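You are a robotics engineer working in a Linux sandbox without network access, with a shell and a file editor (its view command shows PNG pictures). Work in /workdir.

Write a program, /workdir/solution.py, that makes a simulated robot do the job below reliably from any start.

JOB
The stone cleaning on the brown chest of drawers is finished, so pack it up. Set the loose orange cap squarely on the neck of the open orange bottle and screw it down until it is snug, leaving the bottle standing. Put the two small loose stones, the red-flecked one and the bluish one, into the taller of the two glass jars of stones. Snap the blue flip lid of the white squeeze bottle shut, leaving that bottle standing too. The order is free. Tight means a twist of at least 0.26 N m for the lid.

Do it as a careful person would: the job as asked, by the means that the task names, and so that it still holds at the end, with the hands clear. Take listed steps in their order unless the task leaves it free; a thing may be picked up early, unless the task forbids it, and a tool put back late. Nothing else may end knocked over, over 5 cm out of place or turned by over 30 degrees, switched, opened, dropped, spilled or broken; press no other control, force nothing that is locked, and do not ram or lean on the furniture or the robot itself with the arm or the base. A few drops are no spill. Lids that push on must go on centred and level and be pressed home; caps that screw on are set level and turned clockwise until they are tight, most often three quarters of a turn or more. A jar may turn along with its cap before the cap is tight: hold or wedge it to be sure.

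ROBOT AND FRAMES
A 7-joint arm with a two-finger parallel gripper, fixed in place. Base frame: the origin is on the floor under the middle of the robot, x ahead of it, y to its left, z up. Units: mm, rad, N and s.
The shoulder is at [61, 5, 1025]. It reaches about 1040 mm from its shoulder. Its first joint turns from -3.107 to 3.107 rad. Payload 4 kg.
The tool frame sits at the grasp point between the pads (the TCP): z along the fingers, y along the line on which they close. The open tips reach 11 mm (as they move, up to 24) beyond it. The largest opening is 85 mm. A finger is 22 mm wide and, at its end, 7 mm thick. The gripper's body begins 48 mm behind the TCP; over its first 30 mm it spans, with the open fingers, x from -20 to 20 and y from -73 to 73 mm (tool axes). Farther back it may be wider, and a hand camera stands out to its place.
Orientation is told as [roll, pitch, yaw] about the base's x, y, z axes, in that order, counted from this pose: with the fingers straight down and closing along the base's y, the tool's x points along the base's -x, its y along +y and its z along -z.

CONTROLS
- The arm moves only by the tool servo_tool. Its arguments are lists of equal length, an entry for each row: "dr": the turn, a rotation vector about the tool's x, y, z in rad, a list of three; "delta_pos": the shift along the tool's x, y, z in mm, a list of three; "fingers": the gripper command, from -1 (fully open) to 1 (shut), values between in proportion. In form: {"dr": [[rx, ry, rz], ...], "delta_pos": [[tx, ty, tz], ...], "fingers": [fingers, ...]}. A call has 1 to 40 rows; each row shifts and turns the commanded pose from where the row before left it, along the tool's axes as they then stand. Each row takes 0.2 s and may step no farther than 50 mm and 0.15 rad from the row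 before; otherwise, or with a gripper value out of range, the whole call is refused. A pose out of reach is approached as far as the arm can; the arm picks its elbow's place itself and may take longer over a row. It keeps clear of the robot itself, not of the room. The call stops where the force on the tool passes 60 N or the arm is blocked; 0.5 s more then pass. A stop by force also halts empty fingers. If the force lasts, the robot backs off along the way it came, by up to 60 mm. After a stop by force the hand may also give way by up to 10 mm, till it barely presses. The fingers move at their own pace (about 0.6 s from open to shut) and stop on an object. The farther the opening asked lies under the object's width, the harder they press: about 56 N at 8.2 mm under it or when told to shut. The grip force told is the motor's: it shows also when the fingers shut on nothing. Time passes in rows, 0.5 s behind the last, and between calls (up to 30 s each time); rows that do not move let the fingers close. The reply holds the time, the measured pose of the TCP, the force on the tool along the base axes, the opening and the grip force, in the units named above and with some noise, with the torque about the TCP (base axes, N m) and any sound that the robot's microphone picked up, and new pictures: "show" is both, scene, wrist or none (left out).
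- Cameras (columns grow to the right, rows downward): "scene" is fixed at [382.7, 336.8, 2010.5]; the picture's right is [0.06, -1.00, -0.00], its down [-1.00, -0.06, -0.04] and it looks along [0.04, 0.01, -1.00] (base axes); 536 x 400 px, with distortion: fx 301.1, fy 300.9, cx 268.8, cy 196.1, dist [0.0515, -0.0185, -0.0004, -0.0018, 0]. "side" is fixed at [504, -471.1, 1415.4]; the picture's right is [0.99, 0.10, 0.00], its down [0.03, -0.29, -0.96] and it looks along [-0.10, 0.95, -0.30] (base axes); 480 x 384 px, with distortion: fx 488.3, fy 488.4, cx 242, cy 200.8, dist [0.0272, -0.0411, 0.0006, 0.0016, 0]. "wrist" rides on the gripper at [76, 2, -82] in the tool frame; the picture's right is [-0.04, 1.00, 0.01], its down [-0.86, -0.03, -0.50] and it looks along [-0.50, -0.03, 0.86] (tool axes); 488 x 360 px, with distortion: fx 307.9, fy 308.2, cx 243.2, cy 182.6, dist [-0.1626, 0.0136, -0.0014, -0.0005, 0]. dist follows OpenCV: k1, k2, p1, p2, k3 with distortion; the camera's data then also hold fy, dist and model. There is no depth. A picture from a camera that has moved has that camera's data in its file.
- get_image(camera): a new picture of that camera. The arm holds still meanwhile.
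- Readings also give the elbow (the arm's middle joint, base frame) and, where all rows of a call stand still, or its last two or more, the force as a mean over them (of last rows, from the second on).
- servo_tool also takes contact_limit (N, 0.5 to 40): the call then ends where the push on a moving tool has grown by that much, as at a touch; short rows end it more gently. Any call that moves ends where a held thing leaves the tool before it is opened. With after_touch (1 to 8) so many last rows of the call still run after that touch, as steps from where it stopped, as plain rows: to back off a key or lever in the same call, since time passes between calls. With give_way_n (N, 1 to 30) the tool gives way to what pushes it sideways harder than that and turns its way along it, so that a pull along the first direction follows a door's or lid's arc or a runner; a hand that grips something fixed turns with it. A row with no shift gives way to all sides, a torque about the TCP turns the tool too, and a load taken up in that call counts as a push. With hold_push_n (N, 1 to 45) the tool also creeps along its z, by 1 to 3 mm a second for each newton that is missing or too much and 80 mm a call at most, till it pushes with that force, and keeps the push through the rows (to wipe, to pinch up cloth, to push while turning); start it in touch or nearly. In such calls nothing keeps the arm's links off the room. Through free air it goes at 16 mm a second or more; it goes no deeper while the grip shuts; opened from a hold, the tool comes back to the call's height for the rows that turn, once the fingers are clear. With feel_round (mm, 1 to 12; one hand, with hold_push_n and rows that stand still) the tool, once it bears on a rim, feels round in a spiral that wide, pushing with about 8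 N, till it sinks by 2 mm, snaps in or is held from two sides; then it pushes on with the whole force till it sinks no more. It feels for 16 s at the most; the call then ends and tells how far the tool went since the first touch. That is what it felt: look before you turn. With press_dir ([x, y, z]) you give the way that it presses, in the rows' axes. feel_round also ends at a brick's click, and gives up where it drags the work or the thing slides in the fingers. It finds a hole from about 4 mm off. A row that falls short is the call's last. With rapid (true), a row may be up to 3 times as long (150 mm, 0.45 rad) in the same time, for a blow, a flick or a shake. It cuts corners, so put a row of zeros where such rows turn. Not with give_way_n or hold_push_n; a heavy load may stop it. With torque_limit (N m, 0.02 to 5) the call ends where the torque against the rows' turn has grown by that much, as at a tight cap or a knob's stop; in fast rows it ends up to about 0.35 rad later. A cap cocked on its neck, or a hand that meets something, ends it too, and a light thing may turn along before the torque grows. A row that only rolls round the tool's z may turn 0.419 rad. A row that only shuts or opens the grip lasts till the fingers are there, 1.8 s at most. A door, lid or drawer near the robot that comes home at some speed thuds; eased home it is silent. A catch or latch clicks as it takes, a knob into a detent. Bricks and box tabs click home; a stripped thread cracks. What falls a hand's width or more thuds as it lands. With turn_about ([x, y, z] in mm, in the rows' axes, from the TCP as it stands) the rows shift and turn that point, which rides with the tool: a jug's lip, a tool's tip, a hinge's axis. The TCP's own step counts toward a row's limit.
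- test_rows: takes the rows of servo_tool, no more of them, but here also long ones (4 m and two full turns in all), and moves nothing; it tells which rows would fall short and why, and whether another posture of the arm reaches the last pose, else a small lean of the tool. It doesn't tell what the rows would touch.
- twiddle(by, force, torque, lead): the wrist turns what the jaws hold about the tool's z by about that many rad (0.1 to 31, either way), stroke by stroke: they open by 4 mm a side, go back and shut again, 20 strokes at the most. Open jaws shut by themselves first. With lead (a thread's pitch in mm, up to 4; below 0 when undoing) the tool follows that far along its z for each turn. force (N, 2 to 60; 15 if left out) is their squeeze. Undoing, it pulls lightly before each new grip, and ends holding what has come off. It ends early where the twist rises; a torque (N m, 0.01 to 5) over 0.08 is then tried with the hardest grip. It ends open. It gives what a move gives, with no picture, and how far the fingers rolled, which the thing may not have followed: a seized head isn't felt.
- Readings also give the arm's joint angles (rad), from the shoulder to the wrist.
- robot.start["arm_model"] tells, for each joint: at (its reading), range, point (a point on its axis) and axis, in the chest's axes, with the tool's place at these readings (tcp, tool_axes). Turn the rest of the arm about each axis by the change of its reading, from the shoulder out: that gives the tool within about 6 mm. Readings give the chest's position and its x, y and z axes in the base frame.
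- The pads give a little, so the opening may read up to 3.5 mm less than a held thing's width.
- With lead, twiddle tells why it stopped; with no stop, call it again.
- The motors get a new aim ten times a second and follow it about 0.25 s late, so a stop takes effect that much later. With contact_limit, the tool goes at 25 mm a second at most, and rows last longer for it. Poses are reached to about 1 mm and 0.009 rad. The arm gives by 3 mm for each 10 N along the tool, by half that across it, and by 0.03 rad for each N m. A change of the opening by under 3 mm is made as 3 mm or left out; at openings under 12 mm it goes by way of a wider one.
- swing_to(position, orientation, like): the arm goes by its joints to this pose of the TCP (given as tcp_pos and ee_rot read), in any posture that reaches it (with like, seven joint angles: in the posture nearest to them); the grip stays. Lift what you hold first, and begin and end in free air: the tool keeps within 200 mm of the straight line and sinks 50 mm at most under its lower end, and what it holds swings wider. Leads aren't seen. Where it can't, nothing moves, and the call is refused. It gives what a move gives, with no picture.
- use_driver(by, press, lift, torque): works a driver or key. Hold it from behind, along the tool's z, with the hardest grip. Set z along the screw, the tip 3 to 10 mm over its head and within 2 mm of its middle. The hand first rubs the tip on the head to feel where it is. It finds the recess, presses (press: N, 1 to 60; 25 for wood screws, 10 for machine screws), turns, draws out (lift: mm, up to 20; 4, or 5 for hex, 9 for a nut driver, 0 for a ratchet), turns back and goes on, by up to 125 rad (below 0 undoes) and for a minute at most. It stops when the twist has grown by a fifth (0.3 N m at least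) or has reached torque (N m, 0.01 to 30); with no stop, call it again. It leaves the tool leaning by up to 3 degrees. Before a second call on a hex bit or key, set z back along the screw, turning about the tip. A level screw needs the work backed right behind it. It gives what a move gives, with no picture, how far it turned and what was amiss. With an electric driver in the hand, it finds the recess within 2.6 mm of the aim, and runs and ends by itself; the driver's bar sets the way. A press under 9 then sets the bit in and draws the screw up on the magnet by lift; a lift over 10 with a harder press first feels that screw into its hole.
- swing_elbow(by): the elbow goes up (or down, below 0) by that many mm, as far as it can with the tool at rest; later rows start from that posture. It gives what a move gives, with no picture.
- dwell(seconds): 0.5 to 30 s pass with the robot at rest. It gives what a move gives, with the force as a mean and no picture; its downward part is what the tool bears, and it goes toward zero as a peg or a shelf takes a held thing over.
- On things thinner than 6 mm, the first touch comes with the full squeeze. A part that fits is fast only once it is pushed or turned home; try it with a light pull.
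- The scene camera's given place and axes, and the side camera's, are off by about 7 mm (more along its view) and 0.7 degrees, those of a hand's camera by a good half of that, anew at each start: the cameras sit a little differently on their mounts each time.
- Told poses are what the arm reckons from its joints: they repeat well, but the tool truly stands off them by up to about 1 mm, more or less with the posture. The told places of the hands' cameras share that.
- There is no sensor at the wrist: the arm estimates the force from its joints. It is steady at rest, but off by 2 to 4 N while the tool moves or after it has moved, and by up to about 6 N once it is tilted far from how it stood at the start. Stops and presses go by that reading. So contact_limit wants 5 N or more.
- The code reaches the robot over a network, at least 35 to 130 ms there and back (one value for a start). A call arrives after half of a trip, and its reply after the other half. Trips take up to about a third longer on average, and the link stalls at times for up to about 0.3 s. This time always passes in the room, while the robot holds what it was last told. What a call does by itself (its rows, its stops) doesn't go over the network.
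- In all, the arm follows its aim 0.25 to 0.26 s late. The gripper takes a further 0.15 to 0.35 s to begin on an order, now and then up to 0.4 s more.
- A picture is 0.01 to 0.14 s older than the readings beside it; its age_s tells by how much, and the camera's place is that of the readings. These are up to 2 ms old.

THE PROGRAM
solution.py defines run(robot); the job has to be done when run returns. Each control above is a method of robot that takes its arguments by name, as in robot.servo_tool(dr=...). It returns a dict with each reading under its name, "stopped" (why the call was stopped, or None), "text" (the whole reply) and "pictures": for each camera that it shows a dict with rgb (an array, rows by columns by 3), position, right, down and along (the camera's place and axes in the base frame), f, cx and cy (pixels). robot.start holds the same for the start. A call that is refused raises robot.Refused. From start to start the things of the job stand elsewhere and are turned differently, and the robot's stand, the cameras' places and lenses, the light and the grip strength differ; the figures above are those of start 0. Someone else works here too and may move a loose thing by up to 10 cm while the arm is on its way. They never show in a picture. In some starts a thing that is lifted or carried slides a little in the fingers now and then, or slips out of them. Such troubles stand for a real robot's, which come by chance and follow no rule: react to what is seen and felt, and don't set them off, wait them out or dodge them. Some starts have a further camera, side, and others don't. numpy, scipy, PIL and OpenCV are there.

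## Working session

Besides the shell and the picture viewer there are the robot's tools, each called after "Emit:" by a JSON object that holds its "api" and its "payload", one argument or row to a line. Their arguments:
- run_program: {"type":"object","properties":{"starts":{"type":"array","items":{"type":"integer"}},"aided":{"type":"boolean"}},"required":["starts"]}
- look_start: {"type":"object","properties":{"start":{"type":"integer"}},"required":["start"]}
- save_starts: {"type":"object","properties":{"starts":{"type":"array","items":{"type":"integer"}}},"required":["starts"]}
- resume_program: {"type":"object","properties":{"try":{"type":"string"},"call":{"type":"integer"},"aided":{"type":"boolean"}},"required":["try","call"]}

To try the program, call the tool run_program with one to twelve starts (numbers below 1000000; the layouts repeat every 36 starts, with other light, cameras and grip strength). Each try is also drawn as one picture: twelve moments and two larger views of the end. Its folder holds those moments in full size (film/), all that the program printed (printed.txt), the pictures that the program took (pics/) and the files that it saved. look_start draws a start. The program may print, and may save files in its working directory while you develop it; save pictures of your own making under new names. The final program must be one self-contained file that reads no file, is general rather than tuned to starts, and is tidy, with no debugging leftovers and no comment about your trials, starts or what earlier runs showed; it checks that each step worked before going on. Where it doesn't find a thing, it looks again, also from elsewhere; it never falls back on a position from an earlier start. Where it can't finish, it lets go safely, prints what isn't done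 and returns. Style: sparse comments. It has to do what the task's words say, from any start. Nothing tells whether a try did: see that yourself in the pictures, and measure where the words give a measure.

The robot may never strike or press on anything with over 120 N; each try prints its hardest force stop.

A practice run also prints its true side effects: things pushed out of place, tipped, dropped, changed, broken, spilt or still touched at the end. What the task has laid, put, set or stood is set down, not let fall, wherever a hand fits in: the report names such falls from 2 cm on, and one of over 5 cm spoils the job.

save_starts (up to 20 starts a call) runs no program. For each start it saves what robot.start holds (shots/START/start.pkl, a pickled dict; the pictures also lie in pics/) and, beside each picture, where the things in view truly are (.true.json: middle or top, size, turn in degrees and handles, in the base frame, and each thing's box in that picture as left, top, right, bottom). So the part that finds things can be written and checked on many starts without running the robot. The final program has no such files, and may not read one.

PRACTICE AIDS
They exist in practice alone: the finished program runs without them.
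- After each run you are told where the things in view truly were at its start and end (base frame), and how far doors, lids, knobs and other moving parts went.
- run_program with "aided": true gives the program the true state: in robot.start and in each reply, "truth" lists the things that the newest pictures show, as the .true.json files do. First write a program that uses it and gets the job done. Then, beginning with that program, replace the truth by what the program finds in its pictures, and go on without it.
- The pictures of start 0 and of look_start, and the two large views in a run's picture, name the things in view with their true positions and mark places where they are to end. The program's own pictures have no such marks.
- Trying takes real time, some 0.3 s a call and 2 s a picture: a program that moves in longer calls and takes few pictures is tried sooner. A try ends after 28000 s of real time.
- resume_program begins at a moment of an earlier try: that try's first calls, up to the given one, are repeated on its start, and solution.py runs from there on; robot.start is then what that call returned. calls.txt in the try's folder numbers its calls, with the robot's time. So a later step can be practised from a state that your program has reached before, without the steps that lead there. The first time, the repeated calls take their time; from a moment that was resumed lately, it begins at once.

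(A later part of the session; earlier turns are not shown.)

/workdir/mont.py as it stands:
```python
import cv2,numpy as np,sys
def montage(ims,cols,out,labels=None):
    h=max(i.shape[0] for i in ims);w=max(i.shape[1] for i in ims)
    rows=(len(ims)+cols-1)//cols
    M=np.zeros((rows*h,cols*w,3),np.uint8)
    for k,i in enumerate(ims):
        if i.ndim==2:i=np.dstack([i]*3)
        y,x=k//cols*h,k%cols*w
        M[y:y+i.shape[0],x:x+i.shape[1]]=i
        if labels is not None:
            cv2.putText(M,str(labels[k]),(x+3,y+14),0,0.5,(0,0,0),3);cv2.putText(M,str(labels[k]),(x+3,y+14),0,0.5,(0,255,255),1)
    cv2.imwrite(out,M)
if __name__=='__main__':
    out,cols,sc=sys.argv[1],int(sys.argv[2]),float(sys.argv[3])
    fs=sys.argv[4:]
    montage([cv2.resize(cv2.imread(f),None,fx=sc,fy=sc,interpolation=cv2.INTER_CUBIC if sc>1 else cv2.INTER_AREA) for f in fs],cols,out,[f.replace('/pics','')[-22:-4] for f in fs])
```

View /workdir/v/a.png

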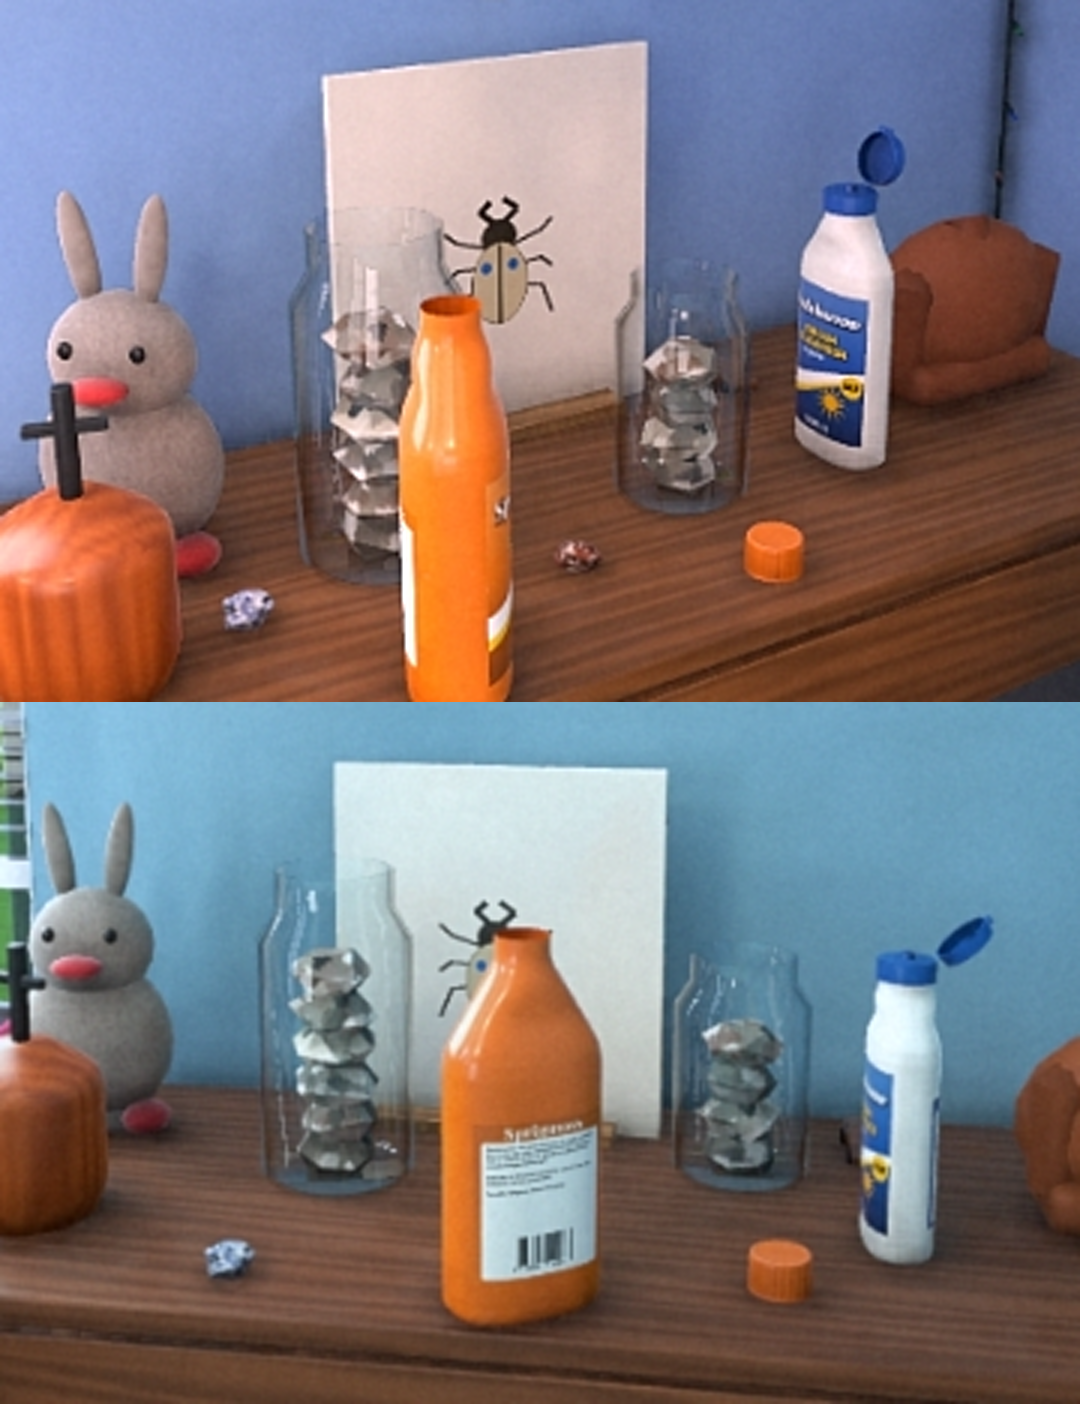

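View /workdir/v/b.png

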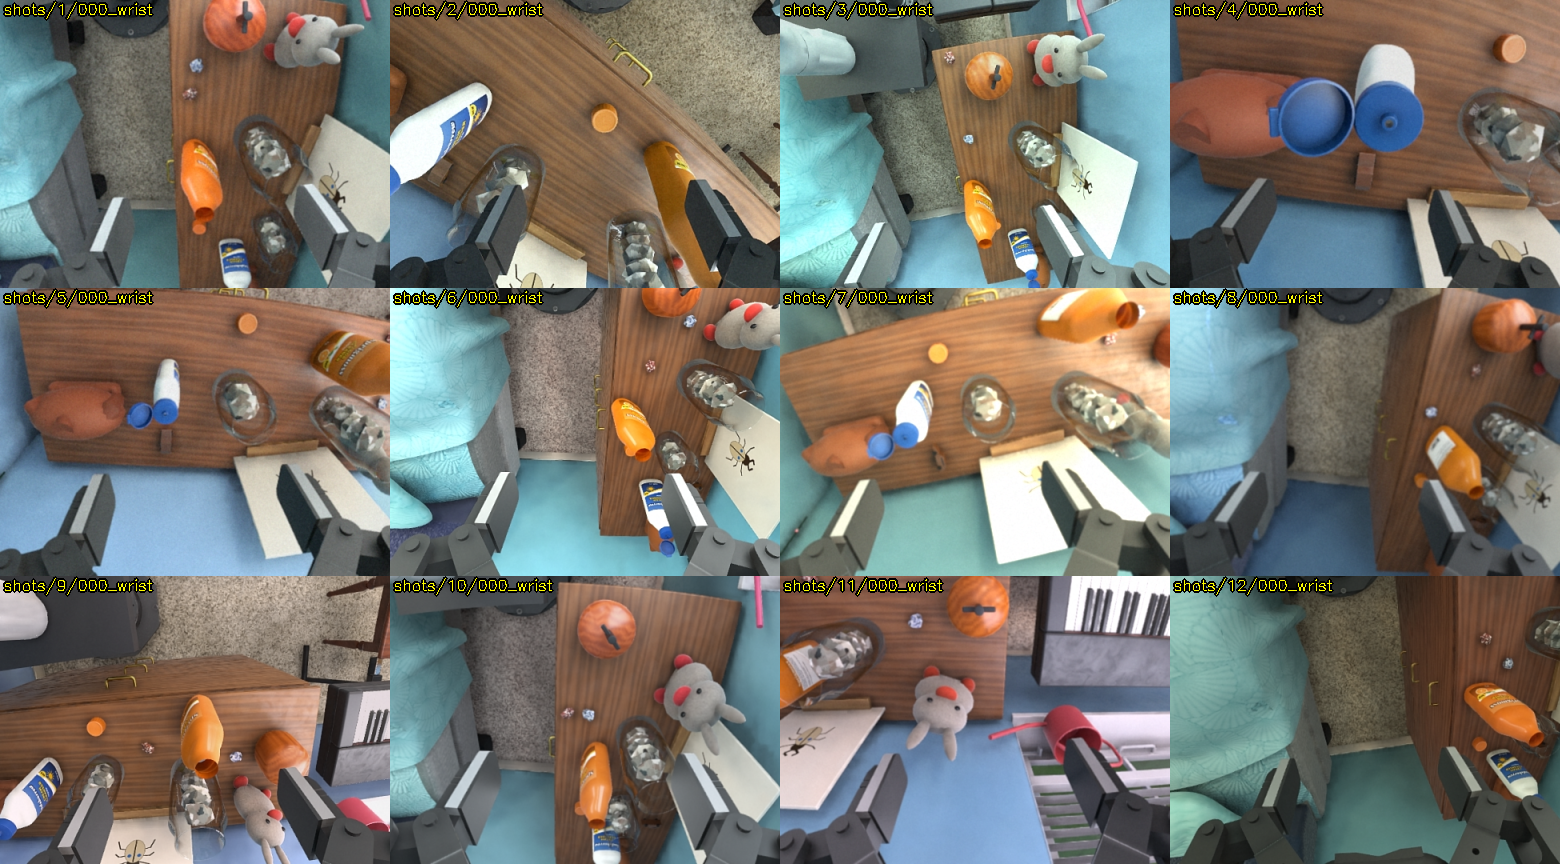

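```bash
cd /workdir; mkdir -p src; cat > src/x_base.py <<'E'
import pickle, time
import cv2
import numpy as np
from scipy.spatial.transform import Rotation as Rot

DOWN = np.diag([-1.0, 1.0, -1.0])
UP = np.array([0, 0, 1.0])
def unit(v):
    v=np.asarray(v,float); return v/np.linalg.norm(v)
def rot(v): return Rot.from_rotvec(v).as_matrix()
def down(yaw): return rot(UP*yaw)@DOWN
class A:
    def __init__(s, robot):
        s.r=robot; s.log=[]; s.T={}; s.g=-1.0; s.take(robot.start); s.v=True
        if robot.start['grip_width']<80: s.g=1-2*robot.start['grip_width']/85
    def take(s,o,tag=''):
        s.o=o; s.p=np.array(o['tcp_pos'],float); s.R=Rot.from_euler('xyz',o['ee_rot']).as_matrix()@DOWN
        s.q=np.array(o['joint angles'])
        for t in o.get('truth') or []: s.T[t['name']]=t
        s.log.append((tag,o))
        if tag: print(tag,'t',o['time'],'p',o['tcp_pos'],'r',o['ee_rot'],'F',o['ft_force'],'M',o['moment'],'w',o['grip_width'],o['gripper_force'],o['stopped'],{k:v for k,v in o.items() if k not in ('time','tcp_pos','ee_rot','ft_force','moment','grip_width','gripper_force','stopped','text','pictures','truth','joint angles','elbow','chest position','chest axes')})
        return o
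    def rows(s,poses,step=40,turn=0.13):
        p,R=s.p,s.R; dr=[];dp=[]
        for P,Q in poses:
            P=np.asarray(P,float)
            w=Rot.from_matrix(R.T@Q).as_rotvec()
            n=int(max(1,np.ceil(np.linalg.norm(P-p)/step),np.ceil(np.linalg.norm(w)/turn)))
            for i in range(n):
                dp.append(((R@rot(w*i/n)).T@(P-p)/n).tolist()); dr.append((w/n).tolist())
            p,R=P,Q
        return dr,dp
    def path(s,poses,step=40,turn=0.13,tag='mv',w=None,**k):
        if w is not None: s.g=float(np.clip(1-2*w/85,-1,1))
        dr,dp=s.rows(poses,step,turn)
        for i in range(0,len(dr),40):
            o=s.take(s.r.servo_tool(dr=dr[i:i+40],delta_pos=dp[i:i+40],fingers=[s.g]*len(dr[i:i+40]),**k),tag)
            if o['stopped']:break
        return o
    def go(s,P,Q=None,**k): return s.path([(P,s.R if Q is None else Q)],**k)
    def grip(s,w,n=1,tag='grip',**k):
        s.g=float(np.clip(1-2*w/85,-1,1))
        return s.take(s.r.servo_tool(dr=[[0,0,0]]*n,delta_pos=[[0,0,0]]*n,fingers=[s.g]*n,**k),tag)
    def pic(s,c,tag=''):
        o=s.r.get_image(camera=c)
        for t in o.get('truth') or []: s.T[t['name']]=t
        s.log.append((tag,o)); return o
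    def save(s): pickle.dump(s.log,open('log.pkl','wb'))
E
cat > src/e1.py <<'E'
def run(robot):
    a=A(robot)
    print(list(a.T))
    c=robot.start['pictures']['side']
    a.go(a.p+[0,0,0])
    P=np.array([450,-60,1230.])
    a.go(P,down(0)); print(a.o['text'])
    o=a.pic('side'); print(o.keys()); print(o['text'])
    a.pic('wrist')
    a.go(P,down(np.pi/2)); a.pic('side')
    for w in (50,28,0):
        a.grip(w); a.pic('side'); a.pic('wrist')
    a.go(P,down(0)); a.pic('side')
    a.go(P,down(-np.pi/2)); print(a.o['text']); a.pic('side')
    dr,dp=a.rows([(np.array([900,300,1200.]),down(0))],step=1000,turn=3)
    o=robot.test_rows(dr=dr,delta_pos=dp,fingers=[1]*len(dr)); print(o)
    dr,dp=a.rows([(np.array([400,200,1200.]),down(0.5))],step=1000,turn=3)
    o=robot.test_rows(dr=dr,delta_pos=dp,fingers=[1]*len(dr)); print(o)
    o=robot.swing_to(position=[400,100,1250],orientation=[0,0,3.0]); a.take(o,'swing'); print(o['text'])
    for t,o in a.log:
        if t: print(t,o['joint angles'])
    a.save()
E
cat src/x_base.py src/e1.py > solution.py; python3 -c "
import pickle
for s in range(20):
    d=pickle.load(open(f'shots/{s}/start.pkl','rb')); print(s,d['joint angles'],d['elbow'])
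"
```

```text
0 [2.974, -0.094, 2.569, 1.007, 0.058, 2.051, 2.765] [99.0, 11.2, 1444.0]
1 [0.709, 0.225, -0.003, 1.119, 0.0, 1.796, 2.431] [135.1, 57.1, 1435.2]
2 [-1.979, -0.469, -1.257, 1.569, -0.45, 1.712, -2.454] [129.1, 184.2, 1397.0]
3 [1.138, 0.094, 0.052, 1.229, -0.005, 1.819, 2.054] [82.0, 34.1, 1444.2]
4 [-0.119, 0.333, -0.461, 1.222, 0.147, 1.618, 2.829] [193.8, -22.2, 1423.2]
5 [1.852, -0.372, 1.286, 1.461, 0.363, 1.775, 2.634] [110.0, -139.1, 1419.1]
6 [0.55, 0.087, -0.002, 1.066, 0.0, 1.988, 2.59] [94.2, 14.0, 1444.3]
7 [0.305, 0.028, -0.201, 1.484, 0.005, 1.632, 2.635] [71.0, -2.0, 1444.9]
8 [2.199, -0.525, 1.164, 1.318, 0.529, 1.991, 2.286] [189.0, -161.0, 1392.0]
9 [1.152, 0.084, 0.019, 1.34, -0.002, 1.717, 2.009] [79.1, 30.2, 1444.2]
10 [1.162, 0.08, 0.103, 1.297, -0.009, 1.761, 2.079] [79.0, 30.0, 1444.1]
11 [-0.524, 0.246, 0.195, 1.114, -0.047, 1.785, -2.438] [147.2, -57.0, 1433.0]
12 [1.878, -0.241, 1.372, 1.447, 0.239, 1.738, 2.67] [98.0, -86.0, 1435.1]
13 [-0.668, 0.307, -1.215, 1.309, 0.29, 1.714, 2.655] [150.2, -82.8, 1428.0]
14 [1.012, 0.066, -0.009, 1.452, 0.0, 1.623, 2.121] [78.9, 21.0, 1445.0]
15 [-2.162, -0.567, -1.18, 1.567, -0.532, 1.778, -2.215] [181.1, 197.1, 1377.0]
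16 [-0.539, 0.091, 0.176, 1.07, -0.017, 1.983, -2.433] [90.8, -25.0, 1443.9]
17 [-0.552, 0.246, 0.171, 1.115, -0.042, 1.784, -2.435] [145.9, -59.1, 1432.9]
18 [1.428, 0.117, 0.0, 1.408, 0.0, 1.616, 1.712] [72.1, 48.0, 1443.1]
19 [-0.646, 0.183, -1.065, 0.995, 0.18, 2.051, 2.813] [112.0, -50.0, 1439.0]
```

Emit:
{"api": "run_program", "payload": {
  "starts": [0],
  "aided": true
}}

```text
start 0: the program ran to its end; ended at 19 s after 22 calls; force stops 0; side effects: none; picture: runs/002_start0/film.png
truly, at the start (base frame, mm): cleaner bottle middle [368.0, 316.0, 975.0], turned 84.0 degrees; jasper stone middle [155.0, 325.0, 856.0], turned -39.0 degrees; tall jar middle [324.0, 510.0, 968.0], turned -94.0 degrees; sodalite stone middle [259.0, 379.0, 855.0], turned 137.0 degrees; cream cleanser flip lid middle [767.0, 477.0, 1056.0], turned to 142.6 degrees (shut 0.0, open 150.0)
truly, at the end (base frame, mm): cleaner bottle middle [368.0, 316.0, 975.0], turned 84.0 degrees; jasper stone middle [155.0, 325.0, 856.0], turned -39.0 degrees; tall jar middle [324.0, 510.0, 968.0], turned -94.0 degrees; sodalite stone middle [259.0, 379.0, 855.0], turned 137.0 degrees; cream cleanser flip lid middle [767.0, 477.0, 1056.0], turned to 142.6 degrees (shut 0.0, open 150.0)
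truly, parts that move: cream cleanser flip lid turns from 0 (shut) to 150 (open) degrees: 142.6 at the start, 142.6 to 142.6 on the way, 142.6 at the end
325.0, 856.0], 'size': [36.0, 30.0, 23.0], 'yaw': -39.0, 'tilt': 0, 'foot_top_z': [844.0, 867.0]}, {'name': 'tall jar', 'centre': [324.0, 510.0, 968.0], 'size': [123.0, 119.0, 248.0], 'yaw': -94.0, 'tilt': 0, 'foot_top_z': [844.0, 1093.0]}, {'name': 'sodalite stone', 'centre': [259.0, 379.0, 855.0], 'size': [33.0, 31.0, 22.0], 'yaw': 137.0, 'tilt': 0, 'foot_top_z': [844.0, 866.0]}, {'name': 'cream cleanser flip lid', 'centre': [767.0, 477.0, 1056.0], 'handles': [[781.0, 478.0, 1072.0]], 'moves': 'turns', 'axis': [-0.06, 1.0, 0.0], 'pivot': [748.0, 476.0, 1047.0], 'now': 142.6, 'shut_open': [0.0, 150.0]}], 'pictures': {}}
{'stopped': None, 'text': 'every row is in reach', 'every row is in reach': '', 'truth': [{'name': 'cleaner bottle', 'centre': [368.0, 316.0, 975.0], 'size': [105.0, 65.0, 262.0], 'yaw': 84.0, 'tilt': 0, 'foot_top_z': [844.0, 1106.0]}, {'name': 'jasper stone', 'centre': [155.0, 325.0, 856.0], 'size': [36.0, 30.0, 23.0], 'yaw': -39.0, 'tilt': 0, 'foot_top_z': [844.0, 867.0]}, {'name': 'tall jar', 'centre': [324.0, 510.0, 968.0], 'size': [123.0, 119.0, 248.0], 'yaw': -94.0, 'tilt': 0, 'foot_top_z': [844.0, 1093.0]}, {'name': 'sodalite stone', 'centre': [259.0, 379.0, 855.0], 'size': [33.0, 31.0, 22.0], 'yaw': 137.0, 'tilt': 0, 'foot_top_z': [844.0, 866.0]}, {'name': 'cream cleanser flip lid', 'centre': [767.0, 477.0, 1056.0], 'handles': [[781.0, 478.0, 1072.0]], 'moves': 'turns', 'axis': [-0.06, 1.0, 0.0], 'pivot': [748.0, 476.0, 1047.0], 'now': 142.6, 'shut_open': [0.0, 150.0]}], 'pictures': {}}
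swing t 19.2 p [400.1, 100.4, 1250.4] r [0.002, 0.002, 3.002] F [1.2, 0.8, 1.2] M [-0.04, 0.11, -0.01] w 0.0 41.5 None {}
time: 19.2
tcp_pos: [400.1, 100.4, 1250.4]
ee_rot: [0.002, 0.002, 3.002]
ft_force: [1.2, 0.8, 1.2]
moment: [-0.04, 0.11, -0.01]
grip_width: 0.0
gripper_force: 41.5
joint angles: [0.555, 0.148, 0.353, 1.04, -0.054, 1.96, -0.365]
elbow: [117.9, 29.1, 1440.8]
chest position: [0.2, 0.1, 1024.8]
chest axes: [[1.0, 0.0, 0.0], [0.0, 1.0, 0.0], [0.0, 0.0, 1.0]]
mv [2.974, -0.094, 2.569, 1.007, 0.058, 2.051, 2.765]
mv [2.285, -0.333, 2.07, 1.021, 0.307, 1.937, 3.067]
mv [2.19, -0.546, 1.494, 1.038, 0.63, 2.051, 3.06]
grip [2.19, -0.546, 1.497, 1.038, 0.628, 2.051, 3.061]
grip [2.19, -0.546, 1.497, 1.038, 0.628, 2.051, 3.061]
grip [2.19, -0.546, 1.497, 1.038, 0.628, 2.051, 3.061]
mv [2.203, -0.513, 1.581, 1.021, 0.585, 2.04, 2.808]
mv [2.278, -0.347, 2.025, 1.019, 0.335, 1.948, 1.47]
swing [0.555, 0.148, 0.353, 1.04, -0.054, 1.96, -0.365]
```

```bash
cd /workdir; ls -R runs/002_start0 | head -60 | tr '\n' ' '; cut -c1-420 runs/002_start0/printed.txt | head -62 | grep -v -E '^(chest|elbow|time|moment|grip_|gripper_|ft_)'; python3 mont.py v/a.png 4 0.9 runs/002_start0/pics/*[1-9]*.png
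```

```text
runs/002_start0: calls.txt film film.png log.pkl pics printed.txt solution.py  runs/002_start0/film: 00_0s.png 01_0s.png 02_6s.png 03_6s.png 04_6s.png 05_13s.png 06_13s.png 07_19s.png 08_19s.png 09_19s.png 10_19s.png 11_19s.png  runs/002_start0/pics: 000_scene.json 000_scene.png 000_side.json 000_side.png 000_wrist.json 000_wrist.png 003_side.json 003_side.png 004_wrist.json 004_wrist.png 006_side.json 006_side.png 009_side.json 009_side.png 010_wrist.json 010_wrist.png 012_side.json 012_side.png 013_wrist.json 013_wrist.png 015_side.json 015_side.png 016_wrist.json 016_wrist.png 018_side.json 018_side.png 021_side.json 021_side.png ['cleaner bottle', 'jasper stone', 'tall jar', 'sodalite stone', 'cream cleanser flip lid']
mv t 1.3 p [356.3, 119.4, 1281.1] r [0.002, -0.003, 0.0] F [-0.1, 0.0, 0.0] M [0.01, 0.0, 0.0] w 85.1 0.1 None {'mean force': [0.0, 0.02, 0.0], "joints allow a turn about the tool's z of": [5.76, -0.349]}
mv t 3.0 p [449.8, -61.2, 1229.8] r [0.005, -0.003, 0.0] F [1.9, 1.9, 0.5] M [-0.18, 0.41, -0.11] w 85.1 0.1 None {"joints allow a turn about the tool's z of": [6.283, -0.175]}
tcp_pos: [449.8, -61.2, 1229.8]
ee_rot: [0.005, -0.003, 0.0]
joint angles: [2.285, -0.333, 2.07, 1.021, 0.307, 1.937, 3.067]
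joints allow a turn about the tool's z of: [6.283, -0.175]
dict_keys(['stopped', 'text', 'taken', 'truth', 'pictures'])
taken
mv t 4.4 p [449.4, -59.0, 1228.6] r [-0.002, -0.007, 0.298] F [1.9, 0.8, 0.9] M [-0.06, 0.41, -0.01] w 85.1 0.1 None {'out of reach, approached as far as the arm can': 'row 3 (row 3: joint 6, 7 at its end (1 is at the shoulder); short by 2.0 mm and 0.07 rad)', "joints allow a turn about the tool's z of": [6.283, 0.0]}
grip t 5.7 p [449.5, -58.8, 1228.6] r [-0.002, -0.007, 0.3] F [2.0, 1.3, 0.9] M [-0.13, 0.43, -0.02] w 50.4 0.0 None {'mean force': [2.04, 1.21, 0.94], "joints allow a turn about the tool's z of": [6.283, 0.0]}
grip t 7.0 p [449.5, -58.8, 1228.5] r [-0.002, -0.007, 0.3] F [2.0, 1.2, 0.9] M [-0.11, 0.44, -0.01] w 28.5 0.0 None {'mean force': [2.06, 1.2, 0.96], "joints allow a turn about the tool's z of": [6.283, 0.0]}
grip t 8.3 p [449.5, -58.8, 1228.6] r [-0.002, -0.007, 0.3] F [2.1, 1.3, 0.9] M [-0.14, 0.45, -0.01] w 0.0 41.7 None {'mean force': [2.08, 1.24, 0.92], "joints allow a turn about the tool's z of": [6.283, 0.0]}
mv t 9.6 p [449.9, -59.5, 1229.6] r [-0.002, 0.002, -0.002] F [1.0, 0.8, 0.2] M [-0.03, 0.24, -0.24] w 0.0 41.5 None {"joints allow a turn about the tool's z of": [6.283, -0.175]}
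mv t 12.9 p [449.4, -59.8, 1229.4] r [-0.004, 0.0, -1.571] F [1.0, 0.3, 0.4] M [-0.08, 0.26, -0.01] w 0.0 42.0 None {"joints allow a turn about the tool's z of": [4.712, -1.745]}
tcp_pos: [449.4, -59.8, 1229.4]
ee_rot: [-0.004, 0.0, -1.571]
joint angles: [2.278, -0.347, 2.025, 1.019, 0.335, 1.948, 1.47]
joints allow a turn about the tool's z of: [4.712, -1.745]
{'stopped': None, 'text': 'would fall short: row 1 (row 1: joint 1, 6 at its end (1 is at the shoulder); short by 434.0 mm and 1.187 rad; no clear posture reaches the last pose from here)', 'would fall short': 'row 1 (row 1: joint 1, 6 at its end (1 is at the shoulder); short by 434.0 mm and 1.187 rad; no clear posture reaches the last pose from here)', 'truth': [{'name': 'cleaner bottle', 'centre': [368.0, 316.0, 97
{'stopped': None, 'text': 'every row is in reach', 'every row is in reach': '', 'truth': [{'name': 'cleaner bottle', 'centre': [368.0, 316.0, 975.0], 'size': [105.0, 65.0, 262.0], 'yaw': 84.0, 'tilt': 0, 'foot_top_z': [844.0, 1106.0]}, {'name': 'jasper stone', 'centre': [155.0, 325.0, 856.0], 'size': [36.0, 30.0, 23.0], 'yaw': -39.0, 'tilt': 0, 'foot_top_z': [844.0, 867.0]}, {'name': 'tall jar', 'centre': [324.0, 510
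swing t 19.2 p [400.1, 100.4, 1250.4] r [0.002, 0.002, 3.002] F [1.2, 0.8, 1.2] M [-0.04, 0.11, -0.01] w 0.0 41.5 None {}
tcp_pos: [400.1, 100.4, 1250.4]
ee_rot: [0.002, 0.002, 3.002]
joint angles: [0.555, 0.148, 0.353, 1.04, -0.054, 1.96, -0.365]
mv [2.974, -0.094, 2.569, 1.007, 0.058, 2.051, 2.765]
mv [2.285, -0.333, 2.07, 1.021, 0.307, 1.937, 3.067]
mv [2.19, -0.546, 1.494, 1.038, 0.63, 2.051, 3.06]
grip [2.19, -0.546, 1.497, 1.038, 0.628, 2.051, 3.061]
grip [2.19, -0.546, 1.497, 1.038, 0.628, 2.051, 3.061]
grip [2.19, -0.546, 1.497, 1.038, 0.628, 2.051, 3.061]
mv [2.203, -0.513, 1.581, 1.021, 0.585, 2.04, 2.808]
mv [2.278, -0.347, 2.025, 1.019, 0.335, 1.948, 1.47]
swing [0.555, 0.148, 0.353, 1.04, -0.054, 1.96, -0.365]
```

View /workdir/v/a.png

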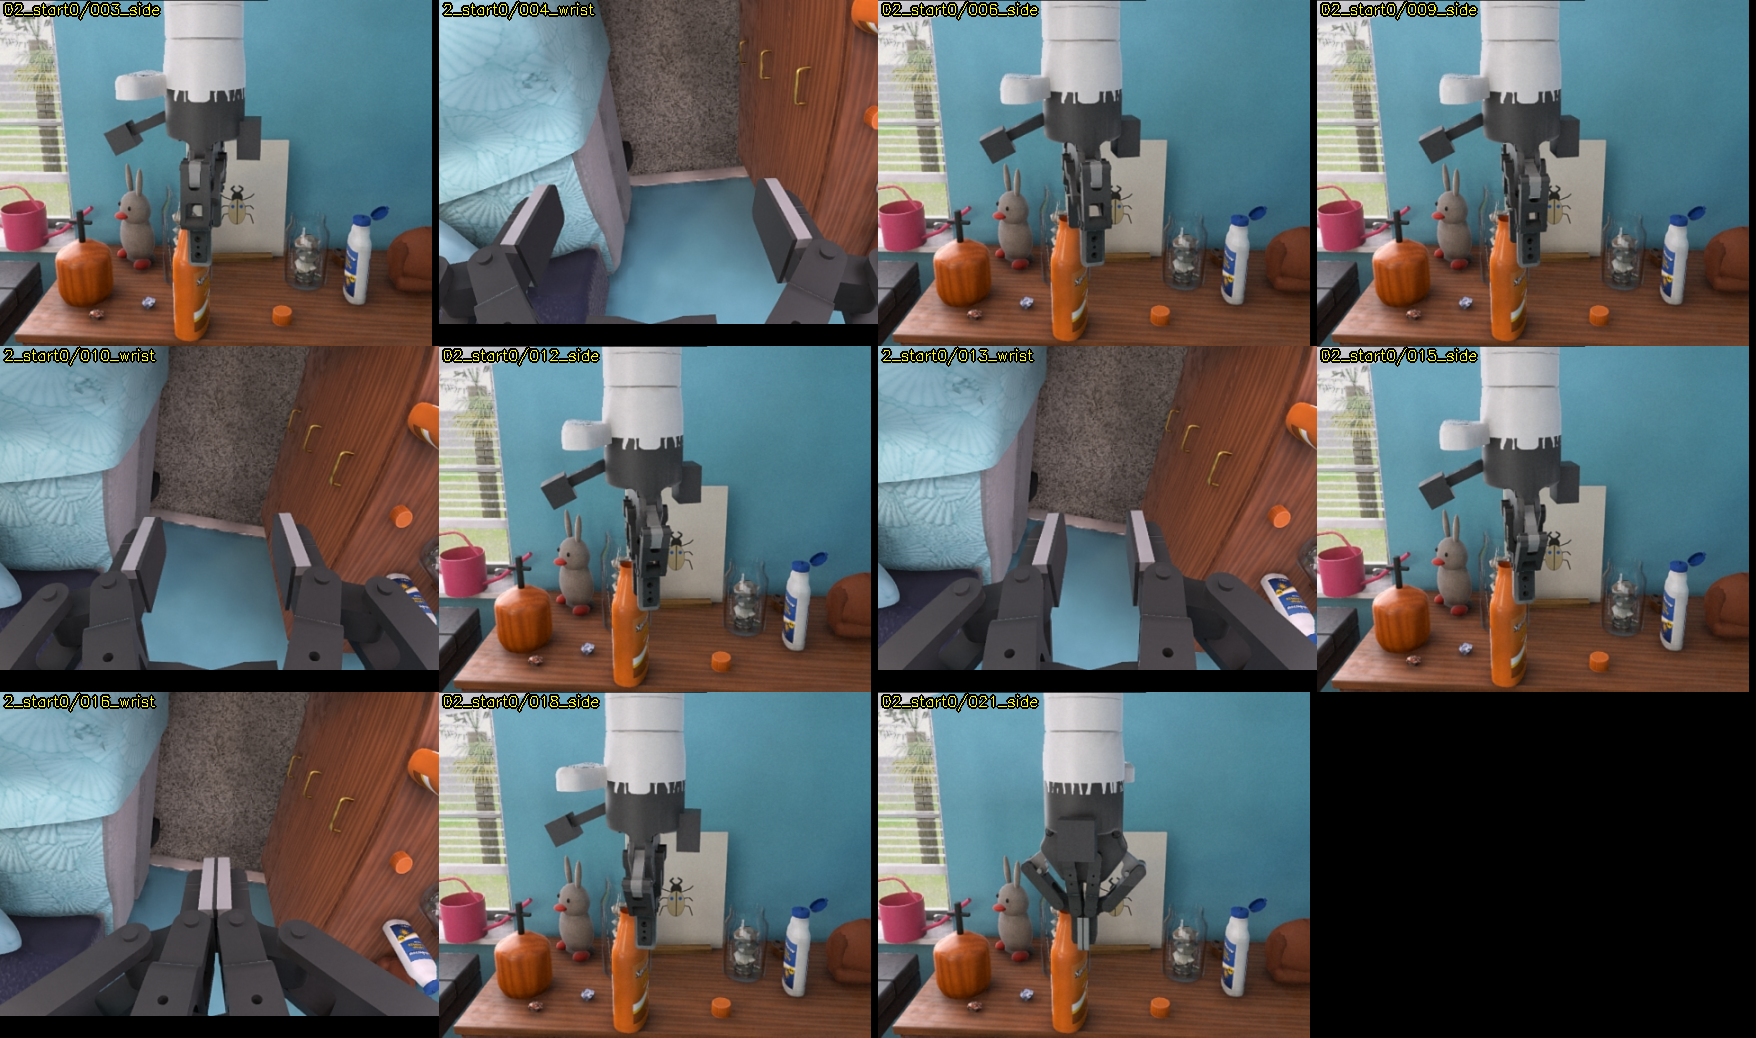

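```bash
cd /workdir; cat >> src/x_base.py <<'E'
SH=np.array([60,0,1025.]); LU,LF,LT=420.8,314.4,309.5
def wrap(a): return (a+np.pi)%(2*np.pi)-np.pi
def posture(P,R):
    w=P-LT*R[:,2]-SH; d=np.linalg.norm(w)
    if d>LU+LF-3: return None
    az=np.arctan2(w[1],w[0])
    q4=np.pi-np.arccos((LU**2+LF**2-d*d)/(2*LU*LF))
    q2=np.arccos(w[2]/d)-np.arccos((LU**2+d*d-LF**2)/(2*LU*d))
    F=rot(UP*az)@rot([0,q2+q4,0])
    a,b,c=Rot.from_matrix(F.T@R).as_euler('ZYZ')
    return np.array([az,q2,0,q4,-a,b,wrap(np.pi-c)])
def swing(a,P,R):
    q=posture(np.array(P,float),R)
    o=a.r.swing_to(position=list(map(float,P)),orientation=Rot.from_matrix(R@DOWN).as_euler('xyz').tolist(),like=q.tolist())
    a.take(o,'swing'); print(q.round(2),a.q)
def az(P): return np.arctan2(P[1],P[0]-60)
def tr(a,*names):
    for n in names:
        t=a.T.get(n); print('   T',n,{k:v for k,v in (t or {}).items() if k in('centre','yaw','tilt','foot_top_z','now','pivot')})
E
sed -i "s/'elbow','chest position','chest axes')/'elbow','chest position','chest axes') and 'joints allow' not in k/" src/x_base.py
cat > src/e2.py <<'E'
def run(robot):
    a=A(robot)
    T=dict(a.T); z0=T['tall jar']['foot_top_z'][0]; zs=z0+330
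    J=np.array(T['tall jar']['centre']); rim=T['tall jar']['foot_top_z'][1]
    for k,n in enumerate(['jasper stone','sodalite stone']):
        c=np.array(T[n]['centre']); yaw=np.radians(T[n]['yaw'])
        if k==0: yaw=np.radians(33)
        else: yaw=np.radians(200)
        R=down(yaw)
        swing(a,[c[0],c[1],zs],R); a.grip(50)
        a.go([c[0],c[1],z0+100],R,show='wrist')
        a.go([c[0],c[1],z0+28],R,step=20,show='wrist')
        a.grip(0,show='wrist'); tr(a,n)
        a.go([c[0],c[1],zs],R,show='wrist'); tr(a,n)
        R=down(az(J)+np.pi/2)
        P=J+R[:,0]*(13 if k else -13)
        swing(a,[P[0],P[1],zs],R)
        a.go([P[0],P[1],rim+40],R,show='wrist')
        a.go([P[0],P[1],rim-35],R,step=3,contact_limit=6,show='wrist'); a.pic('side'); tr(a,n,'tall jar')
        a.go(a.p+[0,0,2],R)
        a.grip(a.o['grip_width']+8,show='wrist'); a.pic('side'); tr(a,n,'tall jar')
        a.go([P[0],P[1],zs],R,show='wrist'); tr(a,n,'tall jar')
    a.save()
E
cat src/x_base.py src/e2.py > solution.py
```

```text
(no output)
```

Emit:
{"api": "run_program", "payload": {
  "starts": [5],
  "aided": true
}}

```text
start 5: the program crashed; ended at 37 s after 14 calls; force stops 0; side effects: none; picture: runs/003_start5/film.png
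truly, at the start (base frame, mm): cleaner bottle middle [393.0, 326.0, 879.0], turned -41.0 degrees; jasper stone middle [361.0, 476.0, 771.0], turned -147.0 degrees; tall jar middle [524.0, 361.0, 873.0], turned 167.0 degrees; sodalite stone middle [516.0, 499.0, 770.0], turned 59.0 degrees; cream cleanser flip lid middle [436.0, -46.0, 953.0], turned to 141.0 degrees (shut 0.0, open 150.0); cream cleanser middle [440.0, -12.0, 852.0], turned 174.0 degrees; field stone middle [478.0, 123.0, 858.0], turned 82.0 degrees; field stone middle [476.0, 124.0, 831.0], turned -145.0 degrees; short jar middle [476.0, 125.0, 842.0], turned -166.0 degrees; field stone middle [474.0, 125.0, 805.0], turned 34.0 degrees; baseball glove middle [476.0, -189.0, 837.0], turned 174.0 degrees; lid middle [340.0, 142.0, 772.0], turned 170.0 degrees; field stone middle [476.0, 126.0, 778.0], turned -140.0 degrees
truly, at the end (base frame, mm): cleaner bottle middle [393.0, 326.0, 879.0], turned -41.0 degrees; jasper stone middle [522.0, 373.0, 938.0], turned -85.0 degrees; tall jar middle [524.0, 361.0, 873.0], turned 167.0 degrees; sodalite stone middle [516.0, 499.0, 770.0], turned 59.0 degrees; cream cleanser flip lid middle [436.0, -46.0, 953.0], turned to 141.0 degrees (shut 0.0, open 150.0); field stone middle [526.0, 362.0, 912.0], turned -71.0 degrees; field stone middle [521.0, 358.0, 885.0], turned -36.0 degrees; field stone middle [527.0, 360.0, 858.0], turned -123.0 degrees; field stone middle [519.0, 361.0, 831.0], turned 176.0 degrees; mounted sketch middle [649.0, 258.0, 899.0], turned -87.0 degrees; sock rabbit middle [625.0, 466.0, 885.0], turned -152.0 degrees; field stone middle [523.0, 360.0, 804.0], turned 163.0 degrees; field stone middle [525.0, 360.0, 778.0],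 turned 30.0 degrees; field stone middle [478.0, 123.0, 858.0], turned 82.0 degrees; short jar middle [476.0, 125.0, 842.0], turned -166.0 degrees; field stone middle [476.0, 124.0, 831.0], turned -145.0 degrees
truly, parts that move: cream cleanser flip lid turns from 0 (shut) to 150 (open) degrees: 141 at the start, 141 to 141 on the way, 141 at the end; corner chest top drawer slides from 0 (shut) to 287 (open) mm: 0 at the start, 0 to 0 on the way, 0 at the end
, 1083.0]}
swing t 27.1 p [515.8, 371.6, 1089.8] r [-0.002, 0.0, 2.229] F [-1.2, -1.3, -1.8] M [0.13, -0.14, -0.04] w 26.7 40.0 None {}
[ 0.68  0.73  0.    0.65  0.    1.76 -1.59] [ 0.688  0.724  0.019  0.656 -0.012  1.759 -1.588]
mv t 28.0 p [515.7, 371.1, 1027.1] r [0.0, 0.0, 2.238] F [-0.9, -1.8, 0.8] M [0.27, -0.16, 0.11] w 26.7 39.7 None {}
mv t 33.3 p [516.3, 371.1, 967.8] r [0.002, 0.0, 2.229] F [-0.9, -0.9, -0.1] M [-0.01, -0.14, 0.1] w 26.5 39.3 stopped in row 24: the force on the tool changed by as much as was asked; the commanded pose now lies on the row's line, as far along as the tool got {'stopped in row 24': "the force on the tool changed by as much as was asked; the commanded pose now lies on the row's line, as far along as the tool got"}
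   T jasper stone {'centre': [516.0, 371.0, 950.0], 'yaw': -53.0, 'tilt': 1, 'foot_top_z': [940.0, 961.0]}
   T tall jar {'centre': [524.0, 361.0, 873.0], 'yaw': 167.0, 'tilt': 0, 'foot_top_z': [760.0, 986.0]}
mv t 34.1 p [516.4, 371.0, 969.6] r [0.004, 0.0, 2.229] F [-0.8, -0.4, -1.2] M [-0.03, -0.11, 0.03] w 26.5 39.8 None {}
grip t 35.2 p [516.5, 371.0, 969.7] r [0.002, 0.0, 2.237] F [-0.9, -0.3, -0.5] M [0.0, -0.17, -0.02] w 34.8 0.1 None {'mean force': [-0.88, -0.35, -0.73]}
   T jasper stone {'centre': [522.0, 373.0, 938.0], 'yaw': -85.0, 'tilt': 78, 'foot_top_z': [916.0, 959.0]}
   T tall jar {'centre': [524.0, 361.0, 873.0], 'yaw': 167.0, 'tilt': 0, 'foot_top_z': [760.0, 986.0]}
mv t 36.6 p [515.1, 370.9, 1089.9] r [-0.002, 0.0, 2.231] F [-0.5, -1.6, -3.2] M [0.2, -0.22, 0.04] w 34.3 0.0 None {}
   T jasper stone {'centre': [522.0, 373.0, 938.0], 'yaw': -85.0, 'tilt': 78, 'foot_top_z': [916.0, 959.0]}
   T tall jar {'centre': [524.0, 361.0, 873.0], 'yaw': 167.0, 'tilt': 0, 'foot_top_z': [760.0, 986.0]}
Traceback (most recent call last):
  File "solution.py", line 77, in run
    swing(a,[c[0],c[1],zs],R); a.grip(50)
    ~~~~~^^^^^^^^^^^^^^^^^^^^
  File "solution.py", line 62, in swing
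    o=a.r.swing_to(position=list(map(float,P)),orientation=Rot.from_matrix(R@DOWN).as_euler('xyz').tolist(),like=q.tolist())
                                                                                                                 ^^^^^^^^
AttributeError: 'NoneType' object has no attribute 'tolist'
```

```bash
cd /workdir; cut -c1-220 runs/003_start5/printed.txt | head -10; python3 mont.py v/a.png 4 0.9 $(ls runs/003_start5/pics/*.png | grep -v /000_ | tail -n +2)
```

```text
swing t 4.1 p [361.5, 475.7, 1090.3] r [-0.004, 0.0, 0.574] F [-0.9, -1.6, 1.4] M [0.19, -0.2, 0.11] w 85.3 0.0 None {}
[1.01 0.64 0.   0.81 0.   1.69 2.71] [ 0.993  0.642 -0.031  0.808  0.021  1.693  2.7  ]
grip t 5.4 p [361.4, 475.8, 1089.9] r [-0.002, 0.0, 0.572] F [-1.1, -1.1, 1.1] M [0.15, -0.19, 0.08] w 50.5 0.0 None {'mean force': [-1.03, -1.21, 1.18]}
mv t 7.2 p [359.9, 476.7, 860.5] r [0.0, -0.002, 0.583] F [-0.9, -1.6, -0.3] M [0.17, -0.18, 0.06] w 50.5 0.1 None {}
mv t 8.5 p [361.5, 475.8, 787.4] r [0.0, -0.002, 0.574] F [-0.4, -1.3, -1.0] M [0.17, -0.02, 0.05] w 50.5 0.0 None {}
grip t 10.4 p [361.6, 475.7, 787.9] r [0.0, -0.002, 0.574] F [-0.6, -1.2, -0.7] M [0.15, -0.04, 0.07] w 26.7 39.9 None {'mean force': [-0.55, -1.27, -0.84]}
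   T jasper stone {'centre': [361.0, 475.0, 771.0], 'yaw': -147.0, 'tilt': 1, 'foot_top_z': [760.0, 781.0]}
mv t 13.3 p [362.5, 477.3, 1089.6] r [0.003, 0.007, 0.574] F [-0.8, -1.8, -0.1] M [0.27, -0.18, 0.05] w 26.7 39.4 None {}
   T jasper stone {'centre': [362.0, 477.0, 1072.0], 'yaw': -147.0, 'tilt': 1, 'foot_top_z': [1062.0, 1083.0]}
swing t 27.1 p [515.8, 371.6, 1089.8] r [-0.002, 0.0, 2.229] F [-1.2, -1.3, -1.8] M [0.13, -0.14, -0.04] w 26.7 40.0 None {}
```

View /workdir/v/a.png

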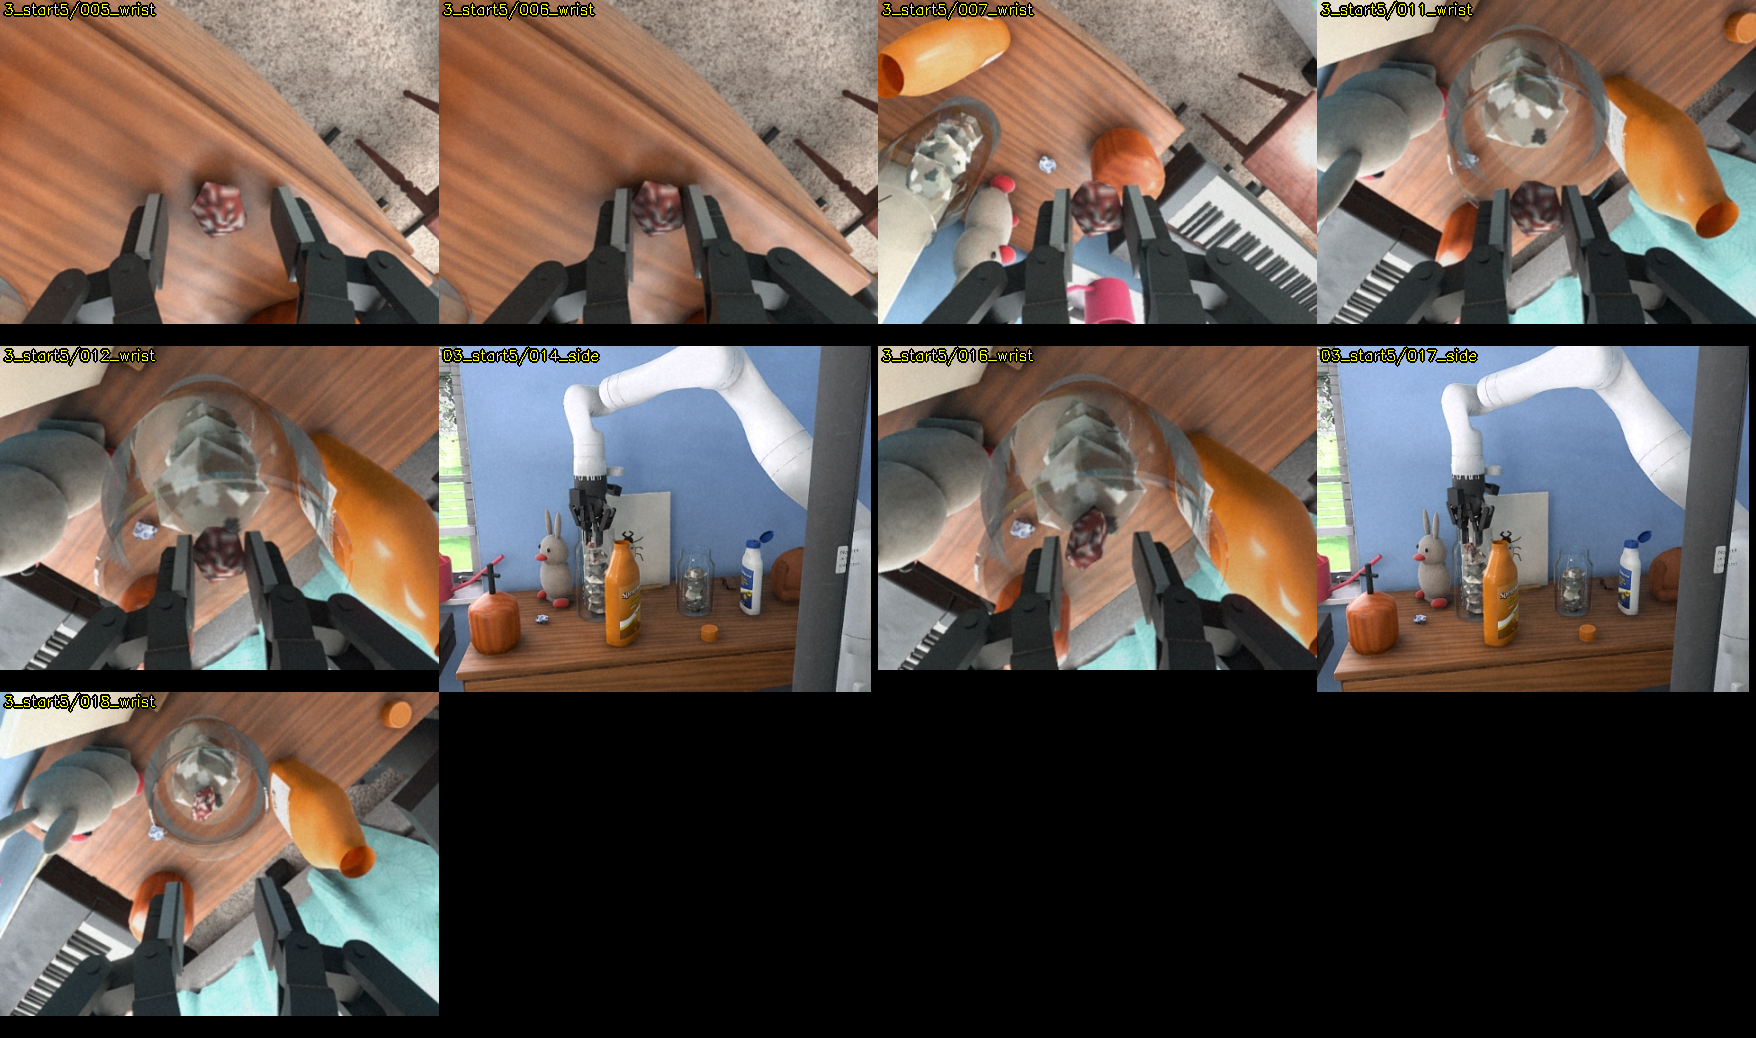

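```bash
cd /workdir; sed -i "s/and 'joints allow' not in k/and 'joints allow' not in k and 'stopped in' not in k and k!='mean force'/; s/o\['gripper_force'\],o\['stopped'\]/o['gripper_force'],(o['stopped'] or '')[:70]/" src/x_base.py
cat > src/e3.py <<'E'
def run(robot):
    a=A(robot)
    T=dict(a.T); z0=T['tall jar']['foot_top_z'][0]; zs=z0+330
    B=np.array(T['cleaner bottle']['centre']); top=T['cleaner bottle']['foot_top_z'][1]
    c=np.array(T['lid']['centre']); print(T['lid'],top)
    R=down(az(c)+np.pi+2.6)
    swing(a,[c[0],c[1],zs],R); a.grip(60)
    a.go([c[0],c[1],z0+100],R,show='wrist')
    a.go([c[0],c[1],z0+28],R,step=20)
    a.grip(0,show='wrist'); tr(a,'lid')
    a.go([c[0],c[1],zs],R)
    y=az(B)+np.pi+2.8
    R=down(y)
    a.go([B[0],B[1],zs],R,show='wrist')
    a.go([B[0],B[1],top+38],R,step=15,show='wrist'); tr(a,'lid','cleaner bottle')
    a.go([B[0],B[1],top],R,step=2,contact_limit=6,show='wrist'); tr(a,'lid','cleaner bottle')
    for i in range(14):
        o=a.take(robot.servo_tool(dr=[[0,0,.1]]*4,delta_pos=[[0,0,0]]*4,fingers=[1]*4,hold_push_n=20,torque_limit=0.45,show='wrist'),'turn'); tr(a,'lid','cleaner bottle')
        if o['stopped']: print(o['text']);break
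    a.grip(60,show='wrist'); tr(a,'lid','cleaner bottle')
    a.go(a.p+[0,0,70],show='wrist'); a.pic('side'); tr(a,'lid','cleaner bottle')
    a.save()
E
cat src/x_base.py src/e3.py > solution.py
```

```text
(no output)
```

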